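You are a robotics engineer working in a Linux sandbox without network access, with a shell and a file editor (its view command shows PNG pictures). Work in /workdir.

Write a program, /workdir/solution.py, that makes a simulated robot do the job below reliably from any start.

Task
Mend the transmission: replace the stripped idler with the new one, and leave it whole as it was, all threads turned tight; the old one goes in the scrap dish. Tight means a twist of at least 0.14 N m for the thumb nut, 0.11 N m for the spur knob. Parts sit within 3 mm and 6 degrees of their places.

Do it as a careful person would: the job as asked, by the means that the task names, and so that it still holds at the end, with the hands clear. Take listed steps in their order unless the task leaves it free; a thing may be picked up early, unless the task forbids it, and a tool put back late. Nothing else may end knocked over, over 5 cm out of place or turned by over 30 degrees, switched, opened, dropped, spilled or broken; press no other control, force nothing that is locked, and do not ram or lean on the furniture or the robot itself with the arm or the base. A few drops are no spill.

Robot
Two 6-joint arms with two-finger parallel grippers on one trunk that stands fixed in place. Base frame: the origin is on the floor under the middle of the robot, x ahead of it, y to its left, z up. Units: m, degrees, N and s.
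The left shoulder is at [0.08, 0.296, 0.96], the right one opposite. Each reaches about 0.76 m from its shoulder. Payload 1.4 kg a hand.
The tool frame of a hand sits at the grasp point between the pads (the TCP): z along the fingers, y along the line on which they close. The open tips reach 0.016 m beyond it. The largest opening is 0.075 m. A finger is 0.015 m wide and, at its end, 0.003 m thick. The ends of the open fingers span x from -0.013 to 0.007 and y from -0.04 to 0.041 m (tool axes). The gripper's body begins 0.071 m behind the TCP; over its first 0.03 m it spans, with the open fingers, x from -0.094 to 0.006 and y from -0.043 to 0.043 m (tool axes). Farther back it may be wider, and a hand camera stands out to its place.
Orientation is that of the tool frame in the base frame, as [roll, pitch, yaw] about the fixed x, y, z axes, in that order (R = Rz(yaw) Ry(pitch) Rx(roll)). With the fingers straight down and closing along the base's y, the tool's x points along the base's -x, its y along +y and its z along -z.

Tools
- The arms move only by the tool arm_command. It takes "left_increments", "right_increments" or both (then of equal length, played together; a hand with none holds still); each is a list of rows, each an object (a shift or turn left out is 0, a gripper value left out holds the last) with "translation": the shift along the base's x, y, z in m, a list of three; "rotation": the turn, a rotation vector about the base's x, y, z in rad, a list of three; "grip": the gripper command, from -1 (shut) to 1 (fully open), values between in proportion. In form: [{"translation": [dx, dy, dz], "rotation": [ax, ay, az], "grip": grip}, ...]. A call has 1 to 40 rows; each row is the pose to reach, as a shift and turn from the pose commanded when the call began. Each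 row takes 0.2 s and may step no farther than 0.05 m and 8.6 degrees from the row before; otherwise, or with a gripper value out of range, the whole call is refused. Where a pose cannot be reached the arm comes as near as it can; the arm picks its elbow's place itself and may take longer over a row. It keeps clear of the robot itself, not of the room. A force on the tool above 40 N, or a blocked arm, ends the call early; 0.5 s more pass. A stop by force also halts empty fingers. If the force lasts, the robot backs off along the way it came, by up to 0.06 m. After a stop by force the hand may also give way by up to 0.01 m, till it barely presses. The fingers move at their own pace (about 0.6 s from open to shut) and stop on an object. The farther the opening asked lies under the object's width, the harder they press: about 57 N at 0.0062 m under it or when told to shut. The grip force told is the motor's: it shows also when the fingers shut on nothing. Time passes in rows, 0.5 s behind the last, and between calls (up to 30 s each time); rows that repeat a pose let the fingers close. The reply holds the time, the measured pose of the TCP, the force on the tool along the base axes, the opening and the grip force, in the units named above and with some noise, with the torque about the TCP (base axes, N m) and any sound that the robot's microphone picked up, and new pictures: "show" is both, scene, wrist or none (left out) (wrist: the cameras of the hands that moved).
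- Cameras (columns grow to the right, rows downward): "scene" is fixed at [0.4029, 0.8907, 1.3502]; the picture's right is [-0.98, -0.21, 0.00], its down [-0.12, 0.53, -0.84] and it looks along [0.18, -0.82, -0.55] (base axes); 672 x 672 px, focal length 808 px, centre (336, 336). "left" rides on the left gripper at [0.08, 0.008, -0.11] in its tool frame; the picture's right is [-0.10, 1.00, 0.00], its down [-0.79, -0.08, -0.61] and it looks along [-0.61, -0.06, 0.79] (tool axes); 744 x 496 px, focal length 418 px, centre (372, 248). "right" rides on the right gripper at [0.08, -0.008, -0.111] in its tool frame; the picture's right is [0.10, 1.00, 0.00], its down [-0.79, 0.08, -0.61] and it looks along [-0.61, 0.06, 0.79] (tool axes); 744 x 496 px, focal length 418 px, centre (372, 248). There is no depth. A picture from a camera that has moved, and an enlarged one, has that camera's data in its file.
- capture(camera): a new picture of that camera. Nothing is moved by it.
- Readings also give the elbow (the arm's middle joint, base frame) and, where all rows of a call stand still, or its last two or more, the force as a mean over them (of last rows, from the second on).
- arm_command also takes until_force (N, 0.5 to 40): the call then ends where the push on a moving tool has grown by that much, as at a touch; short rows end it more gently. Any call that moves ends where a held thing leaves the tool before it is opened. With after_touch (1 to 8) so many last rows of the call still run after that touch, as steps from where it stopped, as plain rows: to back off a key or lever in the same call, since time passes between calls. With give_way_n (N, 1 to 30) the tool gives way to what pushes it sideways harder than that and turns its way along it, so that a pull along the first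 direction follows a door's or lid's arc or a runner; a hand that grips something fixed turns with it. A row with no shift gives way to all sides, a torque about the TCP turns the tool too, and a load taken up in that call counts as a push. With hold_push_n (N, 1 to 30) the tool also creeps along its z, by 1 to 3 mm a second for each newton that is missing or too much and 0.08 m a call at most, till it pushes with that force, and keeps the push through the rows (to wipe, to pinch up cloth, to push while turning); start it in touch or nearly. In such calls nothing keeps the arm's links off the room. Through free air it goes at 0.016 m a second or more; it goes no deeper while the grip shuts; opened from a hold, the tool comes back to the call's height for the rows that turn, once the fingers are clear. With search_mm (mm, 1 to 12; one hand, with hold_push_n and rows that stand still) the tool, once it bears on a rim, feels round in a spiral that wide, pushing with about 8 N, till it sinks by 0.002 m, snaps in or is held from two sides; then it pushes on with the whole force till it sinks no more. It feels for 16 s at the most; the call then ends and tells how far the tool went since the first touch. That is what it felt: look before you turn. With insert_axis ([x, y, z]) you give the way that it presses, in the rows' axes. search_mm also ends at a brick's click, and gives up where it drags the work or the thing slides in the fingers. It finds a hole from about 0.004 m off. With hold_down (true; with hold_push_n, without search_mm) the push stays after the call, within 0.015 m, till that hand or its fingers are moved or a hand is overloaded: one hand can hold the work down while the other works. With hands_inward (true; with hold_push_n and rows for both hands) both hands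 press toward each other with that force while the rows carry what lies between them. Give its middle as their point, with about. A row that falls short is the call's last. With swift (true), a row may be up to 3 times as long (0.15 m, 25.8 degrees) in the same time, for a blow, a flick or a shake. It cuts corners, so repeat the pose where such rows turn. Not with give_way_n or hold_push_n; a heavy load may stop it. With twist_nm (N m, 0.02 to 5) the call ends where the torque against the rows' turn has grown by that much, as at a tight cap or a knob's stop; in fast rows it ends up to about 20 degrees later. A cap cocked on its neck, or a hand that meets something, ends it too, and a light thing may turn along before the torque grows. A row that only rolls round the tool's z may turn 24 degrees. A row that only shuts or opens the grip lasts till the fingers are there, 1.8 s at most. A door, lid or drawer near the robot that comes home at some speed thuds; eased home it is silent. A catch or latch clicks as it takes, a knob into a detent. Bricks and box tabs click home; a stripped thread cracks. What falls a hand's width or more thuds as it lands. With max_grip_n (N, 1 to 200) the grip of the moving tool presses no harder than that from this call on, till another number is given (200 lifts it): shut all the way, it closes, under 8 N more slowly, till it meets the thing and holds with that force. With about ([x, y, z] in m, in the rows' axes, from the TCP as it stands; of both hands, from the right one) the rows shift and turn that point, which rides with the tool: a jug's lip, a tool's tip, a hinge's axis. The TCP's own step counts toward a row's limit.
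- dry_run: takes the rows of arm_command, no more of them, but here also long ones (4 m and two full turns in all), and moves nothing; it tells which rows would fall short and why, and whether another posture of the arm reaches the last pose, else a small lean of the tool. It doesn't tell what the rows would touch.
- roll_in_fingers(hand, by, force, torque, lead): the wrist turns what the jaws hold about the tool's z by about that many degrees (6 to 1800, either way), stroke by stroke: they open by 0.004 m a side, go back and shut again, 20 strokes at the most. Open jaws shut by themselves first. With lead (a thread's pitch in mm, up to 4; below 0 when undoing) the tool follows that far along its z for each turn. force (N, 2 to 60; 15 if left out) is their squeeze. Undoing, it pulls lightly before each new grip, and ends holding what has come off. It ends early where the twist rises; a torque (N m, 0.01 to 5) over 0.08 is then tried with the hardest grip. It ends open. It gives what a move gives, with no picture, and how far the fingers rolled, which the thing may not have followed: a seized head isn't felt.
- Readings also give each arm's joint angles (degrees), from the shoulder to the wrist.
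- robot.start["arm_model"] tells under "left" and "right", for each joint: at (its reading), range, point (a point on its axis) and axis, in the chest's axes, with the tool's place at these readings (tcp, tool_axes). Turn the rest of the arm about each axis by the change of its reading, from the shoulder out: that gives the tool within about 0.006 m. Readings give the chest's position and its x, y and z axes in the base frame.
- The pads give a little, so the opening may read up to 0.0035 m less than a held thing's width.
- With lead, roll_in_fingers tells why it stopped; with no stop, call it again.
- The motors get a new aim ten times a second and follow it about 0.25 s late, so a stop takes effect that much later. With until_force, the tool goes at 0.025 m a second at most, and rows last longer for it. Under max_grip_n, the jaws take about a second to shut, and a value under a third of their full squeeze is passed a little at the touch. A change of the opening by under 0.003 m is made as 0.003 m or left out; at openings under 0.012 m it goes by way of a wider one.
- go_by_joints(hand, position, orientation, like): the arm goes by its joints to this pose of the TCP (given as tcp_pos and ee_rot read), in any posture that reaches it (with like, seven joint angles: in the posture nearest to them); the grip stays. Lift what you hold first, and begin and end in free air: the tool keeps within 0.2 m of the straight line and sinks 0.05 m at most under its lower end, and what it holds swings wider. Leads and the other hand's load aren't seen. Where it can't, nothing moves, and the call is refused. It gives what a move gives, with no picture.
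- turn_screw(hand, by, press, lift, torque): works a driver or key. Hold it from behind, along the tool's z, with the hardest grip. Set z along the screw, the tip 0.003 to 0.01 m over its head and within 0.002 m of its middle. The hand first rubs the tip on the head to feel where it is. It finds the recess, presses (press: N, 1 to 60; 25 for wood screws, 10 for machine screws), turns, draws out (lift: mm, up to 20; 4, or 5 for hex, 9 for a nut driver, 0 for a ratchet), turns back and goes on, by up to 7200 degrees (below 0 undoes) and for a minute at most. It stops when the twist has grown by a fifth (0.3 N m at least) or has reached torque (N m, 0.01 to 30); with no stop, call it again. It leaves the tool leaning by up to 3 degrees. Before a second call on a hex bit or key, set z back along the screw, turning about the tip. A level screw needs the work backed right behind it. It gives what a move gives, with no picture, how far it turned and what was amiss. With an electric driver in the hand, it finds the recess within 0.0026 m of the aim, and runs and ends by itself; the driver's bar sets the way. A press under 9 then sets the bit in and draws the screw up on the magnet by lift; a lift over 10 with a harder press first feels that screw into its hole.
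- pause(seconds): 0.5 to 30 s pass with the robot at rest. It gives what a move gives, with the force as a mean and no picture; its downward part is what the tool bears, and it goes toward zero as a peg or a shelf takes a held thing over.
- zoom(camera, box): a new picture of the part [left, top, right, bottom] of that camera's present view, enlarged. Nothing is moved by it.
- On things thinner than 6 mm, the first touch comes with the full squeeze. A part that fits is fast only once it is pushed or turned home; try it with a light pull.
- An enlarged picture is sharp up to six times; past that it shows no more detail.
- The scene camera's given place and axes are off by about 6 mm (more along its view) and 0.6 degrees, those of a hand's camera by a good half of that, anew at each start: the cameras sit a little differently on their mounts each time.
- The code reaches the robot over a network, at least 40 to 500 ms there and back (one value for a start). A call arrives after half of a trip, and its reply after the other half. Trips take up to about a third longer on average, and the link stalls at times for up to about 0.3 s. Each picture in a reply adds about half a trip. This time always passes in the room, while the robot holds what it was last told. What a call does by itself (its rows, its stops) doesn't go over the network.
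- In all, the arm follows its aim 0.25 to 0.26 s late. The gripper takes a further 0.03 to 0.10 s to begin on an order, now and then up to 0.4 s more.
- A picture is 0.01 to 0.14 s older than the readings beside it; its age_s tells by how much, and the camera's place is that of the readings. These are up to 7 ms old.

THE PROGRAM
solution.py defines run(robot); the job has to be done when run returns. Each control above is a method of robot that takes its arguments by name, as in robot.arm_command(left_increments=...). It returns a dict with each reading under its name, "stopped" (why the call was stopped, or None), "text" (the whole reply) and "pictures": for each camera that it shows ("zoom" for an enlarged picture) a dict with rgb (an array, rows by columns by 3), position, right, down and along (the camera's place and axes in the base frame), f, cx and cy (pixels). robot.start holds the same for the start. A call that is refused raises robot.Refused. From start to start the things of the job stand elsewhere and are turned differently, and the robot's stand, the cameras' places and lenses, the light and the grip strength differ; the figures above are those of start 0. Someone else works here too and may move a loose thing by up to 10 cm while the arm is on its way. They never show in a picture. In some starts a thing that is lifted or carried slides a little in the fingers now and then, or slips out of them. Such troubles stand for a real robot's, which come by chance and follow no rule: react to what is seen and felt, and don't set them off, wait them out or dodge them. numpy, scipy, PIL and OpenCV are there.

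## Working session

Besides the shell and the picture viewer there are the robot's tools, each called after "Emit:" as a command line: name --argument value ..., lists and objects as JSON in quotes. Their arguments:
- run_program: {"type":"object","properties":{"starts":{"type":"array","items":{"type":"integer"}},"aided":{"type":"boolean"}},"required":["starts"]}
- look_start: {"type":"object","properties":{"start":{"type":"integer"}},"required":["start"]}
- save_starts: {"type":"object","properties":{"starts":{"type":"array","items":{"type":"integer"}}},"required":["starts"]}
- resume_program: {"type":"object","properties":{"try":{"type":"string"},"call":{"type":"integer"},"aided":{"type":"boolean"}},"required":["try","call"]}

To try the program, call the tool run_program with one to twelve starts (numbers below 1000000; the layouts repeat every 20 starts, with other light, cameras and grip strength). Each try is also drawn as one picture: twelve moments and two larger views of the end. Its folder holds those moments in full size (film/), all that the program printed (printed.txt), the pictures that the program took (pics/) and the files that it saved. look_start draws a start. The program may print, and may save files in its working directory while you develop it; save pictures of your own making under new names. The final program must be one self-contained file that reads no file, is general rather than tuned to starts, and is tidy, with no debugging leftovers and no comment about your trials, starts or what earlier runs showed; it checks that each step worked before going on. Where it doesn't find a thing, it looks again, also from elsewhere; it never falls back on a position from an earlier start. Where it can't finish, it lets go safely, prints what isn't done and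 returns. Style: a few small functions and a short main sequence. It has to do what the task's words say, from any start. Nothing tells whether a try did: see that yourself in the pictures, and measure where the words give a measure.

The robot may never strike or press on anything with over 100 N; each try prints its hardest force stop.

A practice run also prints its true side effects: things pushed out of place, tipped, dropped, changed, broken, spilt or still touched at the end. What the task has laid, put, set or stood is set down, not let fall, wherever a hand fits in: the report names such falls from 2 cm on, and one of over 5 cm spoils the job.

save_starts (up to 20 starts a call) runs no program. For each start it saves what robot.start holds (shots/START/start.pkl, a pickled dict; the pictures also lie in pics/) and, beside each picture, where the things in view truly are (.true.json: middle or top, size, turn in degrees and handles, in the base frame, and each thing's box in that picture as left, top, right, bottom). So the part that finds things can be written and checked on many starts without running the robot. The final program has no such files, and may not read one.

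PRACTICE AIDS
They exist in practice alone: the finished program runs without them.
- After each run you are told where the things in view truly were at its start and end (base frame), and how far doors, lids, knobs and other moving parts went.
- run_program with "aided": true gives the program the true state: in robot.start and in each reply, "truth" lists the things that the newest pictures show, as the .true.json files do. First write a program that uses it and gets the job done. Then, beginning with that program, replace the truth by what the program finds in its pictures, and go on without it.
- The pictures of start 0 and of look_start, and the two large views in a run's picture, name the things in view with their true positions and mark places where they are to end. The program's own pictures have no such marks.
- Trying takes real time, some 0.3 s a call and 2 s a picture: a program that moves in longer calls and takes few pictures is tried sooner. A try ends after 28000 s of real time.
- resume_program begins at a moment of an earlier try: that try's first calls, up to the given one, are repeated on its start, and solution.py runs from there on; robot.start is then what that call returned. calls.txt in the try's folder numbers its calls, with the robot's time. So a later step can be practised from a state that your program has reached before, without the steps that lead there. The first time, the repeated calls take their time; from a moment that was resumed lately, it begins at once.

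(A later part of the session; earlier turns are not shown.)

View /workdir/runs/086_start192/film.png

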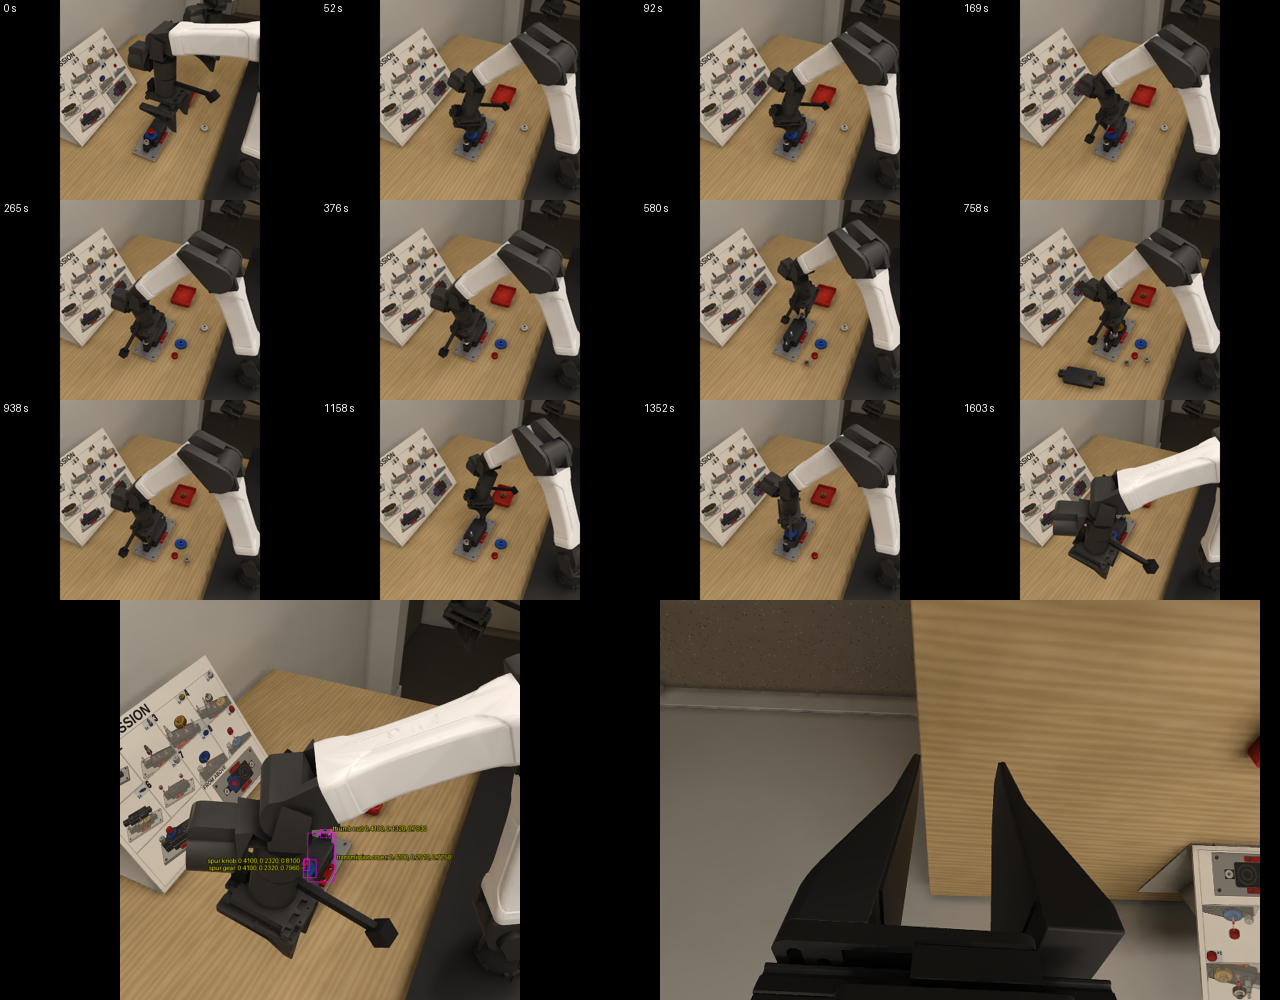

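View /workdir/runs/086_start192/film/10_1352s.png

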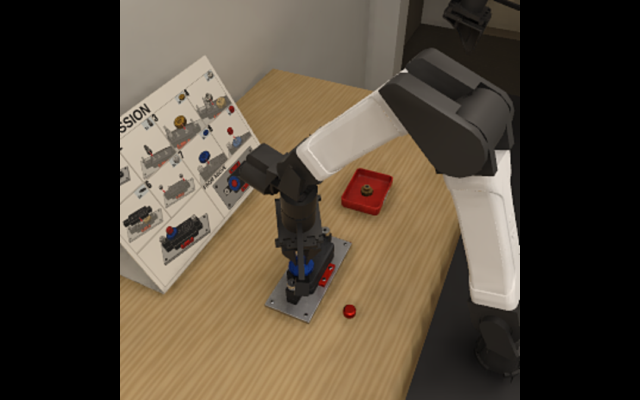

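View /workdir/runs/086_start187/film.png

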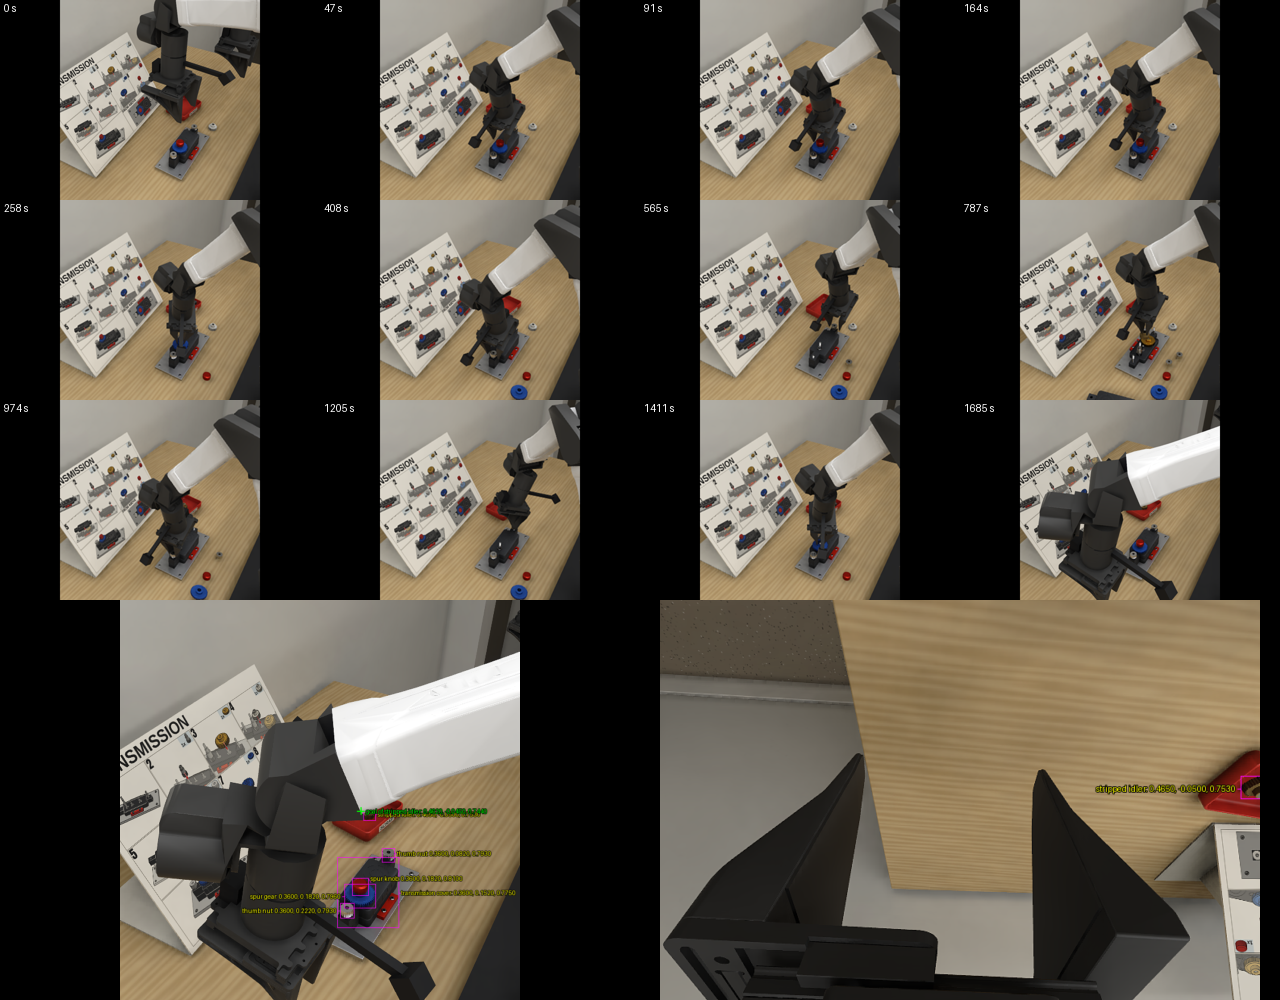

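```bash
cd /workdir && sed -n 800,1170p solution.py
```

```text
                arm.learn(inv(level) @ seen)
                return
    raise Mishap('the gearbox was not found')


def survey(bench):
    """Has both arms look at the gearbox and at the table about it from several sides."""
    left, right = bench.arms
    for point in ((-0.02, 0.16, 0), (-0.08, 0.03, 0)):
        scan_at(bench, left, point, 0.33)
    for point, yaw in (((-0.05, 0, 0.11), -20), ((0, 0.03, 0.11), -70)):
        for hand in [hand for lean in LEANS if left.reaches(hand := hand_at(np.array(point), yaw, lean))][:1]:
            travel(use(bench, left), hand)
            scan(bench, left)
    right.box, right.doubt[6:, 6:] = left.box, left.doubt[6:, 6:]
    right.aim = right.tool
    for distance in (0.5, 0.42, 0.34, 0.26):
        scan_at(bench, right, (0, -0.04, 0), distance)


def spins(place, period, step):
    """Guesses at the turn of a thing that is the same again after its period."""
    return [place @ spin(angle) for angle in np.arange(-period / 2, period / 2 - 0.1, step)] if period else [place]


def shows_face(picture, place):
    """Whether a nut at this place shows its plain top, and not the collar of its underside."""
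    lightness = picture.sample(picture.features[..., 0], picture.project(apply(inv(picture.pose) @ place, Nut.face)))
    return np.median(np.ptp(lightness, axis=0)) < 0.3


def inspect(arm, part, guess, spread, search, ground=WOOD, hidden=()):
    """The pose of a part from an enlarged picture, or None."""
    picture = arm.look(apply(guess, 0.7 * part.height * Z), part.radius + search + 4 * MM)
    for solid in hidden:
        hide(picture, solid.corners())
    pitch = part.teeth and 360 / part.teeth
    place, share = locate(picture, part.detail, spins(guess, pitch, pitch / 6), spread, search, ground)
    if share < part.likeness or isinstance(part, Nut) and not shows_face(picture, place):
        return None
    if isinstance(part, Spur):
        bore = locate(picture, HEXAGON, spins(place, 60, 10), (0.2 * MM, 0.03), 0.3 * MM)[0]
        place = place @ spin(spin_of(inv(place) @ bore))
    return place


def spot(bench, arm, picture, thing):
    """Notes where the picture shows a loose thing, and tells whether it does."""
    hide(picture, BASE[0].corners())
    hide(picture, np.vstack([solid.corners() for solid in bench.gearbox()[2:]]))
    hide_lookalikes(bench, picture, thing)
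    turns = [spin(angle) for angle in (range(-90, 90, 12) if thing.oblong else [0])]
    before = spin(0 if thing.place is None else spin_of(thing.place))
    fits = [locate(picture, thing.solids, [pose(point) @ before @ more for more in turns], (6 * MM, 0.04),
                   0.6 * thing.radius) for point in blobs(picture, thing.colour, 0.7 * thing.height, thing.radius)]
    for place, share in sorted(fits, key=lambda found: -found[1]):
        if share > 0.55 and (thing.oblong or inspect(arm, thing, place, (6 * MM, 0.04), 4 * MM) is not None):
            top = picture.project(apply(inv(picture.pose) @ place, thing.height * Z))
            thing.place = pose(picture.at_height(top, thing.height) * (1, 1, 0)) @ spin(spin_of(place))
            return True
    return False


def tour(bench, start):
    """A point of the table and then all stations, the nearest to it first."""
    stations = [apply(inv(bench.left.box), station) * (1, 1, 0) for station in STATIONS]
    return sorted([start, *stations], key=lambda point: norm(point - start))


def search(bench, thing, spot=spot):
    """Looks for a loose thing where it was last, then from station to station."""
    last = np.array([-0.05, -0.15, 0]) if thing.place is None else thing.place[:3, 3] * (1, 1, 0)
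    for point in tour(bench, last):
        for arm in sorted(bench.arms, key=lambda arm: arm is not bench.active):
            picture = scan_at(bench, arm, point, 0.33)
            if picture and spot(bench, arm, picture, thing):
                return
            if picture:
                break
    thing.dropped = True
    raise Mishap(f'the {thing.name} was not found')


# ---------------------------------------------------------------- choosing how to hold

def is_clear(arm, hand, opening, solids):
    """Whether the open hand and its camera's view of the pads stay clear of some solids."""
    outline = np.vstack([finger_edges(opening)[::4, :3], BODY, CAMERA, np.linspace(GRASP, arm.lens[:3, 3], 30)[4:]])
    return not any(solid.covers(apply(hand, outline), 5 * MM) for solid in solids)


def stances(bench, ways, part, point, yaws=None, test=can_work, but=None):
    """Yields for each way (arm, lean) that has one a pose in which it holds the part with its foot on the point."""
    solids = bench.solids(part, but)
    for arm, lean in ways:
        for yaw in yaws or easy_yaws(arm, point)[:11]:
            hand = hand_at(point + part.grasp, yaw, lean)
            if is_clear(arm, hand, part.opening, solids) and test(arm, hand):
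                yield arm, lean, hand
                break


def best_stances(bench, takers, *where, **more):
    """Easy stances, first those of the takers and with a well bent elbow; failing these, one at the edge of reach."""
    easy = [(arm, lean) for lean in (*LEANS, 40) for arm in bench.arms if (arm, lean) not in takers]
    edge = [(arm, lean) for lean in (0, -15, -30, 40, 10, 30, 45) for arm in bench.arms]
    found = stances(bench, takers + easy, *where, **more)
    return (sorted(found, key=lambda stance: (stance[:2] not in takers, stance[0].bend(stance[2]) < 50))
            or list(islice(stances(bench, edge, *where, test=can_just_work, **more), 1)))


def grip_yaws(part):
    """The yaws from which a part with flats can be gripped, first the one that keeps its turn. Else None."""
    if part.period < 60:
        return None
    steps = sorted(range(-120, 121, part.period) if part.period < 360 else [0], key=abs)
    return [(spin_of(part.place) + part.yaws[0] + step + 180) % 360 - 180 for step in steps]


def seat_yaws(arm, lean, part, bend=42):
    return [yaw for yaw in part.yaws if can_work(arm, hand_at(apply(part.seat, part.grasp), yaw, lean), bend)]


def fitters(bench, part):
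    """The ways (arm, lean) to work on the part at its seat, the best first."""
    for bend in (42, 40, 38, 36):
        counts = {lean: min(len(seat_yaws(bench.left, lean, part, bend)), 8) for lean in LEANS}
        if any(counts.values()):
            return [(bench.left, lean) for lean in sorted(LEANS, key=lambda lean: -counts[lean])
                    if counts[lean] > 0.6 * max(counts.values())]
    raise Mishap(f'the seat of the {part.name} is out of reach')


def room(bench):
    """How far each point of the grid lies from all that is not bare table."""
    free = cv2.distanceTransform(np.pad(bench.bare, 1).astype(np.uint8), cv2.DIST_L2, 5)[1:-1, 1:-1] * CELL
    return np.minimum(free, clearance(bench.loose()))


def parking(bench, arm, part, takers):
    """A cell of the grid where the held part has room and one of the takers can reach it, and a yaw for the hand."""
    best = (-0.1, 0.05, 0) if takers[0][0] is arm else apply(inv(arm.box), (0.33, 0, TABLE))
    backward = part.oblong and arm.held[1, 0] < 0  # then it is turned far, to be taken from its other end next
    for margin in (25 * MM, 12 * MM):
        cells = [tuple(3 * cell) for cell in np.argwhere(room(bench)[::3, ::3] > part.radius + margin)]
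        for cell in sorted(cells, key=lambda cell: norm(GRID[cell] - best)):
            yaws = easy_yaws(arm, GRID[cell])[::-1] if backward else None
            for *_, hand in stances(bench, [(arm, arm.lean)], part, GRID[cell], yaws):
                if any(stances(bench, takers[:3], part, GRID[cell])):
                    return cell, spin_of(hand)
    return None, None


# ---------------------------------------------------------------- picking up and setting down

SHUT = 0.


def ease(arm):
    """Takes most of the pressure off the fingers, short of lifting them."""
    arm.go(shifted(arm.aim, 0.8 * (arm.tool - arm.aim)[2, 3] * Z))


def close_in(arm, hand, on_face=False):
    """Lowers the open fingers about a part, on a gear until their tips rest on its face."""
    above = shifted(hand, 0.013 * Z)
    arm.go(above)
    arm.settle(above, 1.3 * MM)
    arm.go(shifted(arm.aim, -0.013 * Z), speed=0.15)
    arm.settle(hand, tries=8, axes=(1, 1, 0 if on_face else 0.6))
    if on_face:
        arm.go(shifted(arm.aim, -7 * MM * Z), speed=0.1)
        ease(arm)


def grip(arm, part, place):
    """Shuts the fingers on a part that stands at this place."""
    arm.go(SHUT, max_grip_n=50)
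    if abs(arm.width - part.width) > 2.5 * MM:
        raise Mishap(f'the fingers missed the {part.name}')
    held = inv(arm.tool) @ place
    arm.part, arm.held = part, shifted(held, -Y * apply(held, part.grasp)[1])


def check_grip(arm):
    """Looks how the part now sits in the fingers, and tells whether it was made out."""
    place = inspect(arm, arm.part, arm.load, (2 * MM, 0.05), 6 * MM, GREY)
    if place is not None:
        arm.held = inv(arm.tool) @ place
    return place is not None


def release(arm):
    part, arm.part = arm.part, None
    arm.go(arm.aim, arm.aim, max(part.opening, arm.width + 8 * MM))
    arm.go(shifted(arm.aim, 0.03 * Z))


def carrying(arm, place, yaw, period=0):
    """The tool's pose, at about this yaw, that has the held part at a place, but for a turn by its period."""
    angle = yaw - spin_of(place @ inv(arm.held))
    angle = (angle + 180) % 360 - 180
    return place @ spin(round(angle / period) * period if period else angle) @ inv(arm.held)


def pick(bench, part, takers):
    """Picks a part off the table. If it is no longer where it was, it is only looked for."""
    choices = best_stances(bench, takers, part, part.place[:3, 3], grip_yaws(part))
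    if not choices:
        return turn_over(bench, part)
    arm, arm.lean, hand = choices[0]
    travel(use(bench, arm), shifted(hand, 0.03 * Z), part.opening)
    place = inspect(arm, part, part.place, (4 * MM, 0.02), 0.012)
    if place is None:
        return search(bench, part)
    yaw = spin_of(hand) + (spin_of(inv(part.place) @ place) if grip_yaws(part) else 0)
    place = levelled(place, place[2, 3])
    close_in(arm, hand_at(apply(place, part.grasp), yaw, arm.lean), part.teeth)
    grip(arm, part, place)
    arm.go(unstretched(arm, shifted(arm.aim, 0.03 * Z)))


def hover(bench, arm, place, yaw):
    """Brings the held part above a place, and gives a picture from there."""
    travel(arm, shifted(carrying(arm, place, yaw), 0.06 * Z))
    check_grip(arm)
    return scan(bench, arm)


def lower(arm, place, yaw):
    """Lowers the held part toward a place until it is borne, and tells whether that was about there."""
    arm.go(shifted(carrying(arm, place, yaw), 0.012 * Z), speed=0.4)
    heights, push = [arm.load[2, 3] - place[2, 3]], arm.push
    while (len(heights) < 4 or heights[-4] - heights[-1] > 2.5 * MM) and heights[-1] > -0.02 and arm.push < push + 11:
        arm.go(shifted(arm.aim, -4 * MM * Z), speed=0.07)
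        heights.append(arm.load[2, 3] - place[2, 3])
    ease(arm)
    return -0.02 < heights[-1] < 0.012


def set_down(arm, place, yaw):
    if not lower(arm, place, yaw):
        raise Mishap(f'the {arm.part.name} did not come to rest where it should')
    arm.part.place = levelled(arm.load, place[2, 3])
    release(arm)


def park(bench, part, takers):
    """Sets the held part on the table, at a place that a last look shows to be bare."""
    arm = use(bench, bench.holder(part))
    for station in tour(bench, np.array([-0.1, 0.2, 0])):
        cell, yaw = parking(bench, arm, part, takers)
        if cell is None:
            scan_at(bench, arm, station, 0.33)
            continue
        hover(bench, arm, pose(GRID[cell]), yaw)
        if room(bench)[cell] > part.radius + 8 * MM:
            return set_down(arm, pose(GRID[cell]), yaw)
    raise Mishap(f'no room was found for the {part.name}')


# ---------------------------------------------------------------- a part that was dropped

PERCHES = np.array([(x, y, 15 if x else 42) for x in (-32, 0, 32) for y in range(-90, 91, 36)]) * MM  # on the gearbox
ALL_LEANS = range(-30, 41, 10)
MEETING = np.array([0.5, 0, TABLE + 0.25])  # where a part passes from hand to hand, in the base frame


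def rests(part):
    """The ways in which a part may have come to lie, as rotations."""
    def tipped(tilts, step):
        return [turn(apply(spin(way), X * np.radians(tilt))) for way, tilt in product(range(0, 360, step), tilts)]
    if part.oblong:
        return [tip @ spin(spin_of(part.place) + yaw)[:3, :3]
                for yaw, tip in product(range(-90, 90, 18), [np.eye(3), *tipped([30], 45)])]
    return [np.eye(3), turn(X * np.pi), *tipped(part.tilts, 30)]


def rested(bench, eye, part, place):
    """The pose, near this one along the line of sight, in which the part rests on the table or the gearbox, or None."""
    def is_free(place):
        points = apply(place, [part.middle, *part.corners])
        return points[:, 2].min() > 0 and not any(solid.covers(points, -MM) for solid in solids)
    if abs(place[2, 2]) < 0.95 and apply(place, part.middle)[2] > 0.04 and not part.oblong:
        return None  # a round part on its side would roll off from up there
    solids, ray, doubt = bench.gearbox(), apply(place, part.middle) - eye, max(0.25 * MM / part.radius, 6 * MM)
    places = [shifted(place, ray * rise / ray[2]) for rise in np.arange(-doubt, doubt, MM)]
    resting = [upper for under, upper in zip(places, places[1:]) if is_free(upper) and not is_free(under)]
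    perched = part.oblong and norm(place[:2, 3]) < 0.15 and is_free(place)
    return min(resting, key=lambda other: norm(other - place), default=place if perched else None)


def make_out(bench, arm, part, guesses, least=18, ranges=(0.6,)):
    """Yields poses near the guesses in which the part may lie, each with how much of a new picture it explains."""
    picture = arm.look(apply(guesses[0], part.middle), 8 * part.radius)
    hide_lookalikes(bench, picture, part)
    for place, first in product(guesses, ranges):
        for reach in (first, 0.1):
            place, share = locate(picture, part.solids, [place], (0.01, 0.3), reach * part.radius, SHINY)
        score = (share - 0.4) * len(seen_edges(picture, inv(picture.pose) @ place, part.solids, SHINY))
        if share > 0.55 and score > least:
            yield place, score


def hints(bench, picture, part):
    """Yields points at which a dropped part may show: by its shape on the gearbox, elsewhere by its colour."""
    yield from (apply(part.seat, part.middle) + side * Y for side in ((0, -0.07, 0.07) if part.oblong else (0,)))
    for perch in [] if part.oblong else PERCHES:
        guesses = [pose(perch, rest) @ pose(-part.middle) for rest in rests(part)[:2]]
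        place, share = locate(picture, part.solids, guesses, (0.01, 0.05), 0.022, SHINY)
        if share > 0.65:
            yield apply(place, part.middle)
    hide_lookalikes(bench, picture, part)
    for solid in bench.gearbox() if part.colour in (WHITE, BLACK) else []:
        hide(picture, solid.corners())
    yield from (point + 0.01 * Z for point in blobs(picture, part.colour, 0.01, part.radius, False) if point[0] < 0.1)


def spot_dropped(bench, arm, picture, part):
    """Notes where the picture shows a part, on its post or lying anyhow, and tells whether it does."""
    tint, fits = (picture.colours() == part.colour).astype(np.float32), []
    for point in hints(bench, picture, part):
        ray = (point - picture.pose[:3, 3]) / (point - picture.pose[:3, 3])[2]
        guesses = [pose(point + rise * ray, rest) @ pose(-part.middle) for rise in (0, 0.02) for rest in rests(part)]
        for seen, score in make_out(bench, arm, part, guesses, 70 if part.oblong else 18):
            inner = picture.project(apply(inv(picture.pose) @ seen, [(part.corners + part.middle) / 2]))
            place = rested(bench, picture.pose[:3, 3], part, seen)
            if place is not None and picture.sample(tint, inner).mean() > 0.3:
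                fits.append((place, score * (1 + 0.25 * place[:2, 2] @ part.place[:2, 2])))
    part.place = max(fits, key=lambda found: found[1], default=[part.place])[0]
    return bool(fits)


def is_capsized(part):
    return isinstance(part, Cover) and tilt_of(part.place) > 90


def shows_hollow(arm, cover):
    """Whether the cover is darker inside its rim than on its ears, as it is when it lies upside down."""
    def lightness(points):
        pixels = picture.project(apply(inv(picture.pose) @ cover.place, points))
        return np.median(picture.sample(picture.features[..., 0], pixels[None, picture.shows(pixels)]))
    picture = arm.look(apply(cover.place, cover.middle), cover.radius)
    return lightness(cover.inside) < 0.83 * lightness(cover.ears)


def is_deceptive(arm, part):
    """Whether a part that seems upright lies upside down. The cover and the nuts have much the same outline then."""
    if isinstance(part, Nut) and tilt_of(part.place) < 12:
        return inspect(arm, part, part.place, (4 * MM, 0.04), 4 * MM, SHINY) is None
    return isinstance(part, Cover) and shows_hollow(arm, part)


def body_grip(part, yaw, lean):
    """The tool's pose that has the pads on the widest of a part, however that lies."""
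    return raised(hand_at(apply(part.place, part.middle), yaw, lean), 10 * MM)


def best_turn(bench, part, opening):
    """An arm, a yaw and a lean to take the part with, and the lean that then has it nearest to upright or level."""
    def badness(plan):
        yaw, lean, then = plan
        held = inv(body_grip(part, yaw, lean)) @ part.place
        askew, strain = abs(held[1, 2]) * norm(held[1, :2]), abs(lean - 20) + abs(then - 20) + abs(yaw) / 3
        return abs(tilt_of(body_grip(part, yaw, then) @ held) - 180 * is_capsized(part)) + 100 * askew + 0.1 * strain
    yaws = [(spin_of(part.place) + side) % 360 - 180 for side in (90, 270)] if part.oblong else range(-120, 121, 10)
    plans = [min(product([yaw], [lean], ALL_LEANS), key=badness) for yaw in yaws for lean in ALL_LEANS]
    in_dish = bench.dish.placed()[0].covers(apply(part.place, [part.middle]), 0)
    solids = bench.solids(part, bench.dish if in_dish else None)
    for slack, (yaw, lean, then), arm in product((0, 0.008, 0.025), sorted(plans, key=badness), bench.arms):
        hand = body_grip(part, yaw, lean)
```

```bash
cd /workdir && sed -n 1170,1540p solution.py
```

```text
        hand = body_grip(part, yaw, lean)
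        if is_clear(arm, shifted(hand, slack * Z), opening, solids) and can_work(arm, hand):
            return arm, yaw, lean, then
    raise Mishap(f'the {part.name} is out of reach')


def cradle(arm, part, held):
    """Notes a part that sits anyhow in the fingers as held by what it would stand on. Gives its pose on that foot."""
    hand = hand_at(np.zeros(3), 0, arm.lean)
    lying = hand @ held
    foot = levelled(lying @ pose(part.middle), apply(lying, part.corners)[:, 2].min())
    arm.part, arm.held = part, inv(hand) @ foot
    return inv(foot) @ lying


def drawn_back(hand, by=0.07):
    return hand @ pose(-by * Z)


def pass_on(giver, taker, hand, place):
    """Has the taker grip, with its tool at about this pose, what the giver holds out. Gives its pose in the hand."""
    part = giver.part
    taker.go(drawn_back(hand))
    seen, share = locate(taker.look(), part.solids, [place], (6 * MM, 0.06), 0.02, SHINY)
    if share > 0.55:
        hand, place = shifted(hand, apply(seen, part.middle) - apply(place, part.middle)), seen
    taker.go(drawn_back(hand, 0.04))
    taker.settle(drawn_back(hand, 0.04), 2 * MM)
    taker.go(drawn_back(taker.aim, -0.04), speed=0.2)
    grip(taker, part, place)
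    giver.part, held = None, taker.held
    cradle(taker, part, held)
    giver.go(OPEN, drawn_back(giver.aim), speed=0.4)
    return held


def roll_over(bench, arm, held):
    """Has the other hand take the cover by its end, roll it half round and give it back. Gives its pose in the hand."""
    cover, (helper, side) = arm.part, (bench.right, 1) if arm is bench.left else (bench.left, -1)
    frame = inv(arm.box) @ pose(MEETING) @ spin(-125 * side) @ pose(rotation=turn(side * X * np.pi / 2))
    ready = {one: inv(arm.box) @ hand_at(MEETING + (-0.1, 0.2 * way, 0), -30 * way, 20)
             for one, way in zip(bench.arms, (1, -1))}
    travel(arm, ready[arm])
    try:
        travel(helper, ready[helper], OPEN)
        arm.go(frame @ hand_at(np.zeros(3), 0, arm.lean))
        place = arm.tool @ held
        end = frame @ hand_at(apply(inv(frame) @ place, cover.middle) + 0.031 * X, 180, 90)
        held = pass_on(arm, helper, end, place)
        helper.go(*(end @ spin(side * angle) for angle in range(0, 181, 30)))
        place, arm.lean = helper.tool @ held, 20
        return pass_on(helper, arm, frame @ hand_at(apply(inv(frame) @ place, cover.grasp), 0, arm.lean), place)
    finally:
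        bench.active, empty = (helper, arm) if helper.part else (arm, helper)
        empty.go(OPEN, drawn_back(empty.aim, 0.03), ready[empty], speed=0.6)
        rest(empty)
        bench.active.go(ready[bench.active], speed=0.6)


def turn_over(bench, part):
    """Takes a part that is hard to get at, and puts it where there is room, as upright as the hands can get it."""
    opening = min(part.girth + 16 * MM, OPEN)
    arm, yaw, lean, arm.lean = best_turn(bench, part, opening)
    part.dropped = True
    travel(use(bench, arm), shifted(body_grip(part, yaw, lean), 0.04 * Z), opening)
    fits = list(make_out(bench, arm, part, [part.place], ranges=(0.1, 0.25, 0.6)))
    if not fits:
        raise Mishap(f'the {part.name} does not show from close by')
    part.place = max(fits, key=lambda found: found[1])[0]
    close_in(arm, shifted(body_grip(part, yaw, lean), 4 * MM * Z), on_face=True)
    arm.go(SHUT, max_grip_n=50)
    held = inv(arm.tool) @ part.place
    lying = cradle(arm, part, held)
    lift(arm, CARRY + 0.025, speed=0.3)
    if is_capsized(part):
        lying = cradle(arm, part, roll_over(bench, arm, held))
    park(bench, part, fitters(bench, part))
    part.place = part.place @ lying


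def rescue(bench, part):
    """Finds a dropped part, and turns it over unless it stands on its post or on the table."""
    search(bench, part, spot_dropped)
    if is_deceptive(bench.active, part):
        part.place = part.place @ pose(part.middle, turn(Y * np.pi)) @ pose(-part.middle)
    tilt = tilt_of(part.place)
    if tilt < 12 and norm(gap(part.seat, part.place)[:2]) < 5 * MM:
        part.place, part.fitted, part.dropped = shifted(part.seat, Z * max(above_seat(part), 2 * PLAY)), True, False
    elif tilt < 12 and part.place[2, 3] < 4 * MM:
        part.place, part.dropped = levelled(part.place), False
    elif tilt > 110 and isinstance(part, Spur):
        raise Mishap(f'the {part.name} lies upside down, and is too flat to be turned over')
    else:
        turn_over(bench, part)


# ---------------------------------------------------------------- taking off

PITCH, THREAD = 1 * MM, 6 * MM
PLAY = 2.5 * MM  # a part that seems no higher than this above its seat is on it


def above_seat(part):
    return part.place[2, 3] - part.seat[2, 3]


def look_at_post(bench, arm, part):
    """Tells whether a fitted part shows on its post, and notes how high it sits."""
    sight(bench, arm)
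    for guess in (part.place, *(shifted(part.seat, rise * MM * Z) for rise in (0, 7, 14, 21))):
        place = inspect(arm, part, guess, (2 * MM, 0.02), 5 * MM, GREY, SHAFT if isinstance(part, Idler) else ())
        if place is not None and norm(gap(part.seat, place)[:2]) < 5 * MM:
            eye = (arm.tool @ arm.lens)[:3, 3]
            ray, post = apply(place, part.height * Z) - eye, part.seat[:3, 3] - eye
            height = ray[2] * (post[:2] @ ray[:2]) / (ray[:2] @ ray[:2]) - post[2] - part.height
            part.place = shifted(part.seat, Z * (height if height > PLAY else 0))
            return True
    return False


def take_hold(bench, part, way):
    """Grips a fitted part, ready to turn it left (way 1) or right (-1). Gives the arm and the turn's end yaws."""
    arm, lean = fitters(bench, part)[0]
    use(bench, arm).lean = lean
    yaws = (seat_yaws(arm, lean, part) or part.yaws)[::way]
    travel(arm, hand_at(apply(part.place, part.grasp) + 0.025 * Z, yaws[0], lean), part.opening)
    seen = look_at_post(bench, arm, part)
    close_in(arm, hand_at(apply(part.place, part.grasp), yaws[0], lean), part.teeth)
    part.fitted = seen
    grip(arm, part, part.place)
    part.fitted = True
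    return arm, yaws[0], yaws[-1]


def arc(point, start, end, lean):
    return [hand_at(point, yaw, lean) for yaw in np.linspace(start, end, int(abs(end - start) / 8) + 2)[1:]]


def stroke(arm, part, first, last, **options):
    """Turns the gripped part along its thread, and tells whether twist_nm ended that."""
    stopped = arm.go(*arc(apply(part.place, part.grasp), first, last, arm.lean), **options)
    height = above_seat(part) + PITCH * (spin_of(arm.tool) - first) / 360
    part.place = shifted(part.seat, Z * np.clip(height, 0, THREAD))
    return stopped


def swing_back(arm, part, yaw):
    """Opens the fingers, turns them back about the part and grips it again."""
    point, arm.part = apply(part.place, part.grasp), None
    arm.go(arm.aim, arm.aim, part.opening, *arc(point, spin_of(arm.aim), yaw, arm.lean))
    arm.settle(hand_at(point, yaw, arm.lean), 1.5 * MM, tries=3)
    grip(arm, part, part.place)


def comes_off(arm, part):
    """Pulls lightly on the gripped part, and tells whether it follows. If not, it is pressed back on its thread."""
    aim = arm.aim
    for _ in range(3):
        arm.go(shifted(aim, 8 * MM * Z), press=-6, speed=0.3)
        if (arm.load - part.place)[2, 3] > 7 * MM:
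            return True
        arm.go(aim, press=4, speed=0.3)
        if (arm.load - part.place)[2, 3] < 1.2 * MM:  # any higher, it has come free late and stands on the post's tip
            break
    return False


def unscrew(arm, part, first, last):
    for _ in range(int(2 * THREAD / PITCH * 360 / (last - first))):
        stroke(arm, part, first, last, press=2)
        if above_seat(part) > THREAD - 0.01 * MM and comes_off(arm, part):
            return
        swing_back(arm, part, first)
    raise Mishap(f'the {part.name} does not come off')


def take_off(bench, part):
    arm, first, last = take_hold(bench, part, 1)
    if part.twist:
        unscrew(arm, part, first, last)
    part.fitted = False
    arm.go(raised(arm.aim, part.post + part.grasp[2] + 0.01), speed=0.15)
    lift(arm)


def fetch(bench, part, takers):
    """Gets the part into the hand of one of the takers (arm, lean), by way of the table if need be."""
    for _ in range(12):
        arm = bench.holder(part)
        if arm and (arm, arm.lean) in takers and not part.dropped:
            return use(bench, arm)
        if arm:
            park(bench, part, takers)
        elif part.fitted:
            take_off(bench, part)
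        elif part.dropped:
            rescue(bench, part)
        else:
            pick(bench, part, takers)
    raise Mishap(f'the {part.name} could not be picked up')


def lay_aside(bench, part):
    takers = fitters(bench, part)
    fetch(bench, part, takers)
    park(bench, part, takers)


def scrap(bench, part):
    dish = bench.dish
    search(bench, dish)
    floor = pose(dish.place[:3, 3] + 4 * MM * Z)
    hands = {(arm, lean): hand for arm, lean, hand in best_stances(bench, [], part, floor[:3, 3], but=dish)}
    if not hands:
        raise Mishap(f'the {dish.name} is out of reach')
    arm = fetch(bench, part, list(hands))
    yaw = spin_of(hands[arm, arm.lean])
    guesses = [dish.place @ spin(angle) for angle in (0, -6, 6)]
    place, share = locate(hover(bench, arm, floor, yaw), dish.solids, guesses, (6 * MM, 0.04), 0.02)
    if share < 0.55:
        raise Mishap(f'the {dish.name} is no longer where it was')
    set_down(arm, shifted(floor, gap(dish.place, place)[:3]), yaw)
    if inspect(arm, part, part.place, (4 * MM, 0.02), 0.012, RED) is None:
        raise Mishap(f'the {part.name} does not show in the {dish.name}')


# ---------------------------------------------------------------- putting on

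def feel_home(bench, arm, hand):
    """Lowers the held part until the tool is at this pose. Where it is borne too early, it feels about in a spiral.

    The part is turned to and fro all the while, so that friction lets it slide.
    """
    part, stuck, height = arm.part, 0, arm.tool[2, 3] - hand[2, 3]
    for k in range(36):
        turns = stuck // 2
        offset = 0.55 * MM * np.sqrt(turns) * np.array([np.cos(2.4 * turns), np.sin(2.4 * turns), 0])
        aim = moved(arm.aim, 0.6 * gap(arm.tool, shifted(hand, offset)))
        aim[2, 3] = arm.tool[2, 3] - (1 if stuck else 5) * MM
        rocking = [turned(aim, arm.load[:3, 3], side * part.rock) for side in (1, -1)]
        arm.go(*rocking, aim, speed=0.1, press=5 if stuck else 0)
        if part.twist or part.teeth and stuck:
            sight(bench, arm)
        last, height = height, arm.tool[2, 3] - hand[2, 3]
        if last - height < MM:
            if stuck and height < 2 * MM and norm(gap(arm.tool, hand)[:2]) < 3.5 * MM:
                arm.go(aim)
                return
            stuck += 1
    raise Mishap(f'the {part.name} does not go home')


def put_on(bench, part):
    arm = fetch(bench, part, fitters(bench, part))
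    yaws = seat_yaws(arm, arm.lean, part) or part.yaws
    home = shifted(part.seat, THREAD * Z) if part.twist else part.seat

    def over(height, aside=0.):
        return carrying(arm, shifted(home, (0, aside, height - home[2, 3])), yaws[len(yaws) // 2], part.period)
    beside = [hand for side in (-1, 1) if part.oblong and arm.reaches(hand := shifted(over(0.085), side * 0.07 * X))]
    for hand in (*beside[:1], over(0.085)):  # from right above, the cover hides the gearbox
        travel(arm, hand)
        sight(bench, arm)
    if not check_grip(arm):
        park(bench, part, fitters(bench, part))
        raise Mishap(f'the {part.name} did not sit well in the fingers')
    if isinstance(part, Idler):  # on its way down it has to pass the shaft
        arm.go(over(0.06, -2.5 * MM))
        arm.settle(over(0.06, -2.5 * MM), 1.5 * MM)
    arm.go(shifted(arm.aim, Z * (part.post + 6 * MM - arm.load[2, 3])), speed=0.15)
    (glimpse if part.oblong else sight)(bench, arm)
    arm.settle(over(part.post + 4 * MM))
    feel_home(bench, arm, over(home[2, 3]))
    part.fitted, part.place = True, home
    release(arm)
    if not look_at_post(bench, arm, part):
        part.place = shifted(home, 2 * PLAY * Z)
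    if not is_on(part):
        raise Mishap(f'the {part.name} is not on its seat')


def is_on(part):
    return part.fitted and above_seat(part) < PLAY + (THREAD if part.twist else 0)


def tighten(bench, part):
    """Turns a part down its thread until it has borne its twist in two strokes running."""
    arm, first, last = take_hold(bench, part, -1)
    stops = 0
    for _ in range(int(2 * THREAD / PITCH * 360 / (first - last))):
        stops = stops + 1 if stroke(arm, part, first, last, press=3, twist_nm=part.twist) else 0
        if stops == 2:
            break
        swing_back(arm, part, first)
    release(arm)
    if stops < 2 or not look_at_post(bench, arm, part) or above_seat(part) > PLAY:
        raise Mishap(f'the {part.name} does not get tight on its seat')


def refit(bench, part):
    if not is_on(part):
        put_on(bench, part)
    if part.twist:
        tighten(bench, part)


# ---------------------------------------------------------------- the job

def recover(bench):
    """Lifts the hand clear after a mishap. A loose part that it still holds stays in it."""
    arm, part = bench.active, bench.active.part
    if part and not part.fitted and arm.is_empty():
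        part.place, part.dropped, arm.part = levelled(arm.load), True, None
    if not arm.part or part.fitted:
        arm.part = None
        arm.go(np.clip(arm.width + 0.012, 0.02, OPEN))
    if arm.bend(arm.aim) > 60 and not arm.could_run(raised(arm.aim)):  # the trunk is in the way
        arm.go(shifted(raised(arm.aim), 0.04 * X), speed=0.15)
    lift(arm)
    arm.anchor()


def attempt(bench, step, *things, tries=7):
    """Runs a step, anew after each mishap, and tells whether it worked."""
    for again in range(tries):
        try:
            if again:
                recover(bench)
            step(bench, *things)
            return True
        except Exception as mishap:  # a refused call, or a picture that makes no sense, is a mishap too
            print(f'Trouble: {mishap}')
    return False


def withdraw(bench):
    """Sets down what is still held, and takes the hands clear."""
    arm = bench.active
    if arm.part and not attempt(bench, park, arm.part, [(arm, arm.lean)], tries=2):
        lower(arm, levelled(arm.load), spin_of(arm.aim))
        release(arm)
    rest(arm)


def plan(bench):
    knob, spur, left_nut, right_nut, cover, old, new = bench.parts
    return [('find the gearbox', find_gearbox), ('look over the table', survey),
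            *((f'find the {thing.name}', search, thing) for thing in (new, bench.dish)),
            *((f'take off the {part.name}', lay_aside, part) for part in (knob, spur, left_nut, right_nut, cover)),
            (f'scrap the {old.name}', scrap, old),
            *((f'fit the {part.name}', refit, part) for part in (new, cover, left_nut, right_nut, spur, knob))]


def run(robot):
    bench = Bench(robot)
    steps = plan(bench)
    for done, (_, step, *things) in enumerate(steps):
        if not attempt(bench, step, *things):
            print('Not done:', ', '.join(name for name, *_ in steps[done:]))
            attempt(bench, recover, tries=1)
            break
    attempt(bench, withdraw)
```

```bash
cd /workdir && head -5 runs/086_start187/calls.txt | cut -c1-400; echo ...; grep -n -i "left the tool" runs/086_start187/calls.txt | cut -c1-400; echo; grep -n -i "torque grew\|twist" runs/086_start184/calls.txt | tail -12 | cut -c1-400; ls runs/086_start187/pics | wc -l; cat dev/sheet.py; cat mk.py; cat dev/trace.py; cat dev/main.py
```

```text
1 3.3 s arm_command
2 5.2 s arm_command
3 5.4 s capture
4 8.8 s arm_command
5 9.0 s capture
...

238
import sys
from PIL import Image, ImageDraw
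d,cols,w=sys.argv[1],int(sys.argv[2]),int(sys.argv[3]); names=sys.argv[4:]
import glob
h=w*2//3; rows=-(-len(names)//cols); S=Image.new('RGB',(cols*w,rows*h))
for i,n in enumerate(names):
    im=Image.open(glob.glob(f'{d}/pics/{n}_*.png')[0]).convert('RGB').resize((w,h)); ImageDraw.Draw(im).text((4,4),n,fill=(255,255,0)); S.paste(im,(i%cols*w,i//cols*h))
S.save('/workdir/sheet.png')
"""mk.py main.py [run call]: builds solution.py for development; mk.py final: the tidy one"""
import sys,pickle,glob,base64,zlib,py_compile
R=lambda f:open(f'/workdir/dev/{f}').read()
main=sys.argv[1]
body=''.join(R(f) for f in ('vis.py','things.py','arm.py','job.py'))
if main=='final':
    s=''.join(l for l in (body+R('main.py')).splitlines(True) if not l.rstrip().endswith('# dev'))
else:
    s=body+''.join(R(f) for f in main.split(','))+R('trace.py')
    if len(sys.argv)>2:
        marks=pickle.load(open(glob.glob(f'/workdir/runs/{sys.argv[2]}*/trace.pkl')[0],'rb'))[2]
        m=[m for m in marks if m[1]==int(sys.argv[3])][-1]; print(m[:3])
        s+=f'RESUME=pickle.loads(zlib.decompress(base64.b64decode({base64.b64encode(zlib.compress(m[3]))!r})))\n'
open('/workdir/solution.py','w').write(s); py_compile.compile('/workdir/solution.py',doraise=True)


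# ---- development aids
import pickle, base64, zlib, time
np.set_printoptions(precision=1,suppress=True,linewidth=200)
TR=[]; NCALL=[0]; STEP=[0]; SPY=[None]; RESUME=None
def trace(kind,**k):
    if k['ground']==SHINY and TR and TR[-1]['call']==NCALL[0]:
        if k['share']>TR[-1]['share']: TR[-1].update(view=k['view'],share=k['share'])
        return
    p=k.pop('picture'); k['png']=cv2.imencode('.png',p.rgb[...,::-1])[1]; k['free']=cv2.imencode('.png',p.free)[1]; k['cam']=(p.f,p.centre,p.pose)
    k['solids']=[dict(s.__dict__) for s in k['solids']]
    k['kind']=kind;k['call']=NCALL[0];k['step']=STEP[0];TR.append(k)
    g=min(k['guesses'],key=lambda g:norm(turn_of(p.pose@k['view']@inv(g)))); c=k['pivot']
    print(f"[{NCALL[0]}] #{len(TR)-1} n{len(k['solids'])} f{p.f:.0f} share {k['share']:.2f} d",(apply(p.pose@k['view'],c)-apply(g,c))*1e3,np.degrees(turn_of(p.pose@k['view']@inv(g))))
class Spy:
    def __init__(s,r): s.r=r; s.start=r.start; s.Refused=r.Refused; s.log=[]; s.truth={}; s.marks=[]; s.see(r.start)
    def see(s,o):
        if o.get('truth'): s.last=o['truth']
        for t in o.get('truth') or []:
            if 'cover' in t['name'] and 'origin' not in s.truth: s.truth['origin']=np.array([*t['centre'][:2],0.74])
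    def __getattr__(s,n):
        f=getattr(s.r,n)
        def g(**k):
            o=f(**k); NCALL[0]+=1; s.see(o)
            s.log.append((NCALL[0],n,k,{a:b for a,b in o.items() if a not in('pictures',)}))
            if o.get('stopped'): print(f'[{NCALL[0]}] STOPPED',o['stopped'])
            for l in o['text'].split('\n'):
                if n not in ('zoom','capture','dry_run') and not l.startswith(('t:','left_','right_','left joints','right joints','chest','stop')): print(f'[{NCALL[0]}] text:',l[:300])
            return o
        return g
def say(*a,arm=None):
    a=[round(float(x),1) if isinstance(x,(float,np.floating)) else x for x in a]
    if arm is not None:
        r=arm.reply; c=gap(arm.aim,arm.tool); s=arm.side
        a+=[f'| {s[0]} t{r["t"]:.0f} pads',apply(arm.tool,GRASP)*1e3,'lag',c[:3]*1e3,f'{np.degrees(c[5]):.1f} F',np.array(r[s+'_wrist_force']),f'Tz {arm.twist:.2f} w {arm.width*1e3:.1f} sq {r[s+"_grasp_force"]}']
    print(f'[{NCALL[0]}]',*a)
def err(_,thing,place=None):
    s=SPY[0]; place=thing.place if place is None else place
    if 'origin' not in s.truth: return ''
    key={'new idler':'idler','cover':'transmission cover'}.get(thing.name,'thumb nut' if 'nut' in thing.name else thing.name)
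    c=apply(place,thing.height/2*Z)
    ts=sorted([t for t in s.last if t['name']==key],key=lambda t:norm(t['centre']-s.truth['origin']-c))
    if not ts: return 'no truth'
    return f"err {(c-(ts[0]['centre']-s.truth['origin']))*1e3} yaw {ts[0]['yaw']} tilt {ts[0]['tilt']}"
def truths(*names):
    s=SPY[0]
    if 'origin' in s.truth: print('   truth',*[f"{t['name']} {(t['centre']-s.truth['origin'])*1e3} {t['yaw']} {t['tilt']};" for t in s.last if 'centre' in t and any(n in t['name'] for n in names)])
def checkpoint(bench,name):
    s=SPY[0]; things=[*bench.parts,bench.dish]
    arms=[{**{k:v for k,v in vars(a).items() if k not in('robot','part','reply')},'part':a.part and things.index(a.part),'reply':{k:v for k,v in a.reply.items() if k not in('pictures','arm_model')}} for a in bench.arms]
    state=dict(arms=arms,things=[{k:v for k,v in vars(t).items() if k in('fitted','place','seat','dropped')} for t in things],bare=bench.bare,active=bench.arms.index(bench.active),step=STEP[0],call=NCALL[0],truth=s.truth)
    s.marks.append((name,NCALL[0],STEP[0],pickle.dumps(state))); print(f'[{NCALL[0]}] == {name}')
def skip(bench,k):
    if RESUME and k<RESUME['step']: return True
    STEP[0]=k; checkpoint(bench,f'step {k}'); return False
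_run,_Bench=run,Bench
def Bench(robot):
    if not RESUME: return _Bench(robot)
    b=_Bench.__new__(_Bench); b.parts,b.dish=make_parts(),Dish('scrap dish'); things=[*b.parts,b.dish]
    for t,d in zip(things,RESUME['things']): vars(t).update(d)
    b.arms=[]
    for d in RESUME['arms']:
        a=Arm.__new__(Arm); vars(a).update(d); a.robot=robot; a.part=None if d['part'] is None else things[d['part']]; b.arms.append(a)
    b.left,b.right=b.arms; b.bare=RESUME['bare']; b.active=b.arms[RESUME['active']]; NCALL[0]=RESUME['call']; robot.truth=RESUME['truth']; robot.last=[]
    return b
def run(robot):
    s=SPY[0]=Spy(robot)
    import sys,io,traceback
    out=sys.stdout; sys.stdout=io.StringIO()
    try: _run(s)
    except Exception: traceback.print_exc(file=sys.stdout); print('FAILED at step',STEP[0])
    finally:
        txt=sys.stdout.getvalue(); sys.stdout=out; open('log.txt','w').write(txt)
        pickle.dump((TR,s.log,s.marks),open('trace.pkl','wb'))
        print('\n'.join(l.split('|')[0][:100] for l in txt.split('\n') if any(w in l for w in ('MISHAP','FAILED','Error','text:')))[-700:])


# ---------------------------------------------------------------- the job

def recover(bench):
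    """Lifts the hand clear after a mishap. A loose part that it still holds stays in it."""
    arm, part = bench.active, bench.active.part
    if part and not part.fitted and arm.is_empty():
        part.place, part.dropped, arm.part = levelled(arm.load), True, None
    if not arm.part or part.fitted:
        arm.part = None
        arm.go(np.clip(arm.width + 0.012, 0.02, OPEN))
    if arm.bend(arm.aim) > 60 and not arm.could_run(raised(arm.aim)):  # the trunk is in the way
        arm.go(shifted(raised(arm.aim), 0.04 * X), speed=0.15)
    lift(arm)
    arm.anchor()


def attempt(bench, step, *things, tries=7):
    """Runs a step, anew after each mishap, and tells whether it worked."""
    for again in range(tries):
        try:
            if again:
                recover(bench)
                checkpoint(bench, 'recovered')  # dev
            step(bench, *things)
            return True
        except Exception as mishap:  # a refused call, or a picture that makes no sense, is a mishap too
            print(f'Trouble: {mishap}')
            if not isinstance(mishap, Mishap): import sys, traceback; traceback.print_exc(file=sys.stdout); print('Error!', repr(mishap))  # dev
            say('MISHAP', mishap, arm=bench.active)  # dev
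            bench.active.look()  # dev
            bench.active.robot.capture(camera='scene')  # dev
            truths('')  # dev
    return False


def withdraw(bench):
    """Sets down what is still held, and takes the hands clear."""
    arm = bench.active
    if arm.part and not attempt(bench, park, arm.part, [(arm, arm.lean)], tries=2):
        lower(arm, levelled(arm.load), spin_of(arm.aim))
        release(arm)
    rest(arm)


def plan(bench):
    knob, spur, left_nut, right_nut, cover, old, new = bench.parts
    return [('find the gearbox', find_gearbox), ('look over the table', survey),
            *((f'find the {thing.name}', search, thing) for thing in (new, bench.dish)),
            *((f'take off the {part.name}', lay_aside, part) for part in (knob, spur, left_nut, right_nut, cover)),
            (f'scrap the {old.name}', scrap, old),
            *((f'fit the {part.name}', refit, part) for part in (new, cover, left_nut, right_nut, spur, knob))]


def run(robot):
    bench = Bench(robot)
    steps = plan(bench)
    for done, (_, step, *things) in enumerate(steps):
        if skip(bench, done): continue  # dev
        if not attempt(bench, step, *things):
            print('Not done:', ', '.join(name for name, *_ in steps[done:]))
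            print('FAILED at step', done)  # dev
            attempt(bench, recover, tries=1)
            break
    attempt(bench, withdraw)
```

```bash
cd /workdir && ls runs/086_start187/pics | grep png | tr '\n' ' ' | cut -c1-2500; echo; ls -d runs/*/ | sed 's/_start.*//' | sort -u | tail -20 | tr '\n' ' '; echo; for f in $(ls runs/*/log.txt | tail -400); do n=$(grep -c "torque grew" $f); [ $n -ge 6 ] && echo $f $n; done | tail -12
```

```text
000_left.png 000_right.png 000_scene.png 004_left.png 006_left.png 009_left.png 011_left.png 014_left.png 018_right.png 020_right.png 022_right.png 025_right.png 027_right.png 028_zoom.png 031_right.png 035_left.png 036_zoom.png 117_zoom.png 118_left.png 130_left.png 131_zoom.png 151_zoom.png 152_left.png 163_left.png 164_zoom.png 239_zoom.png 240_left.png 251_left.png 252_zoom.png 324_zoom.png 325_left.png 336_left.png 337_zoom.png 349_left.png 350_zoom.png 351_zoom.png 353_zoom.png 354_zoom.png 356_left.png 357_zoom.png 367_zoom.png 368_left.png 379_left.png 381_left.png 382_zoom.png 394_zoom.png 395_left.png 406_zoom.png 408_zoom.png 410_left.png 411_zoom.png 413_zoom.png 428_left.png 429_zoom.png 433_left.png 445_left.png 449_left.png 450_zoom.png 452_zoom.png 460_left.png 462_left.png 463_zoom.png 465_left.png 482_left.png 483_zoom.png 485_zoom.png 492_left.png 493_zoom.png 495_left.png 498_left.png 500_left.png 502_left.png 504_left.png 506_left.png 511_left.png 512_zoom.png 514_left.png 515_zoom.png 578_left.png 579_zoom.png 582_zoom.png 590_left.png 591_zoom.png 593_zoom.png 595_left.png 599_left.png 601_left.png 603_left.png 605_left.png 609_left.png 610_zoom.png 612_left.png 613_zoom.png 676_left.png 677_zoom.png 679_zoom.png 688_left.png 689_zoom.png 691_left.png 701_left.png 705_left.png 706_zoom.png 708_zoom.png 721_left.png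 722_zoom.png 724_left.png 731_left.png 733_left.png 735_left.png 737_left.png 739_left.png 741_left.png 743_left.png 747_left.png 748_zoom.png 750_left.png 751_zoom.png 820_left.png 821_zoom.png 

runs/067 runs/068 runs/069 runs/070 runs/071 runs/072 runs/073 runs/074 runs/075 runs/076 runs/077 runs/078 runs/079 runs/080 runs/081 runs/082 runs/083 runs/084 runs/085 runs/086 
runs/055_start141/log.txt 6
runs/055_start142/log.txt 6
runs/055_start143/log.txt 6
runs/060_start156/log.txt 6
runs/072_start170/log.txt 6
runs/085_start70/log.txt 6
runs/085_start71/log.txt 6
runs/085_start72/log.txt 6
runs/085_start73/log.txt 6
runs/085_start74/log.txt 6
runs/085_start76/log.txt 6
runs/085_start77/log.txt 6
```

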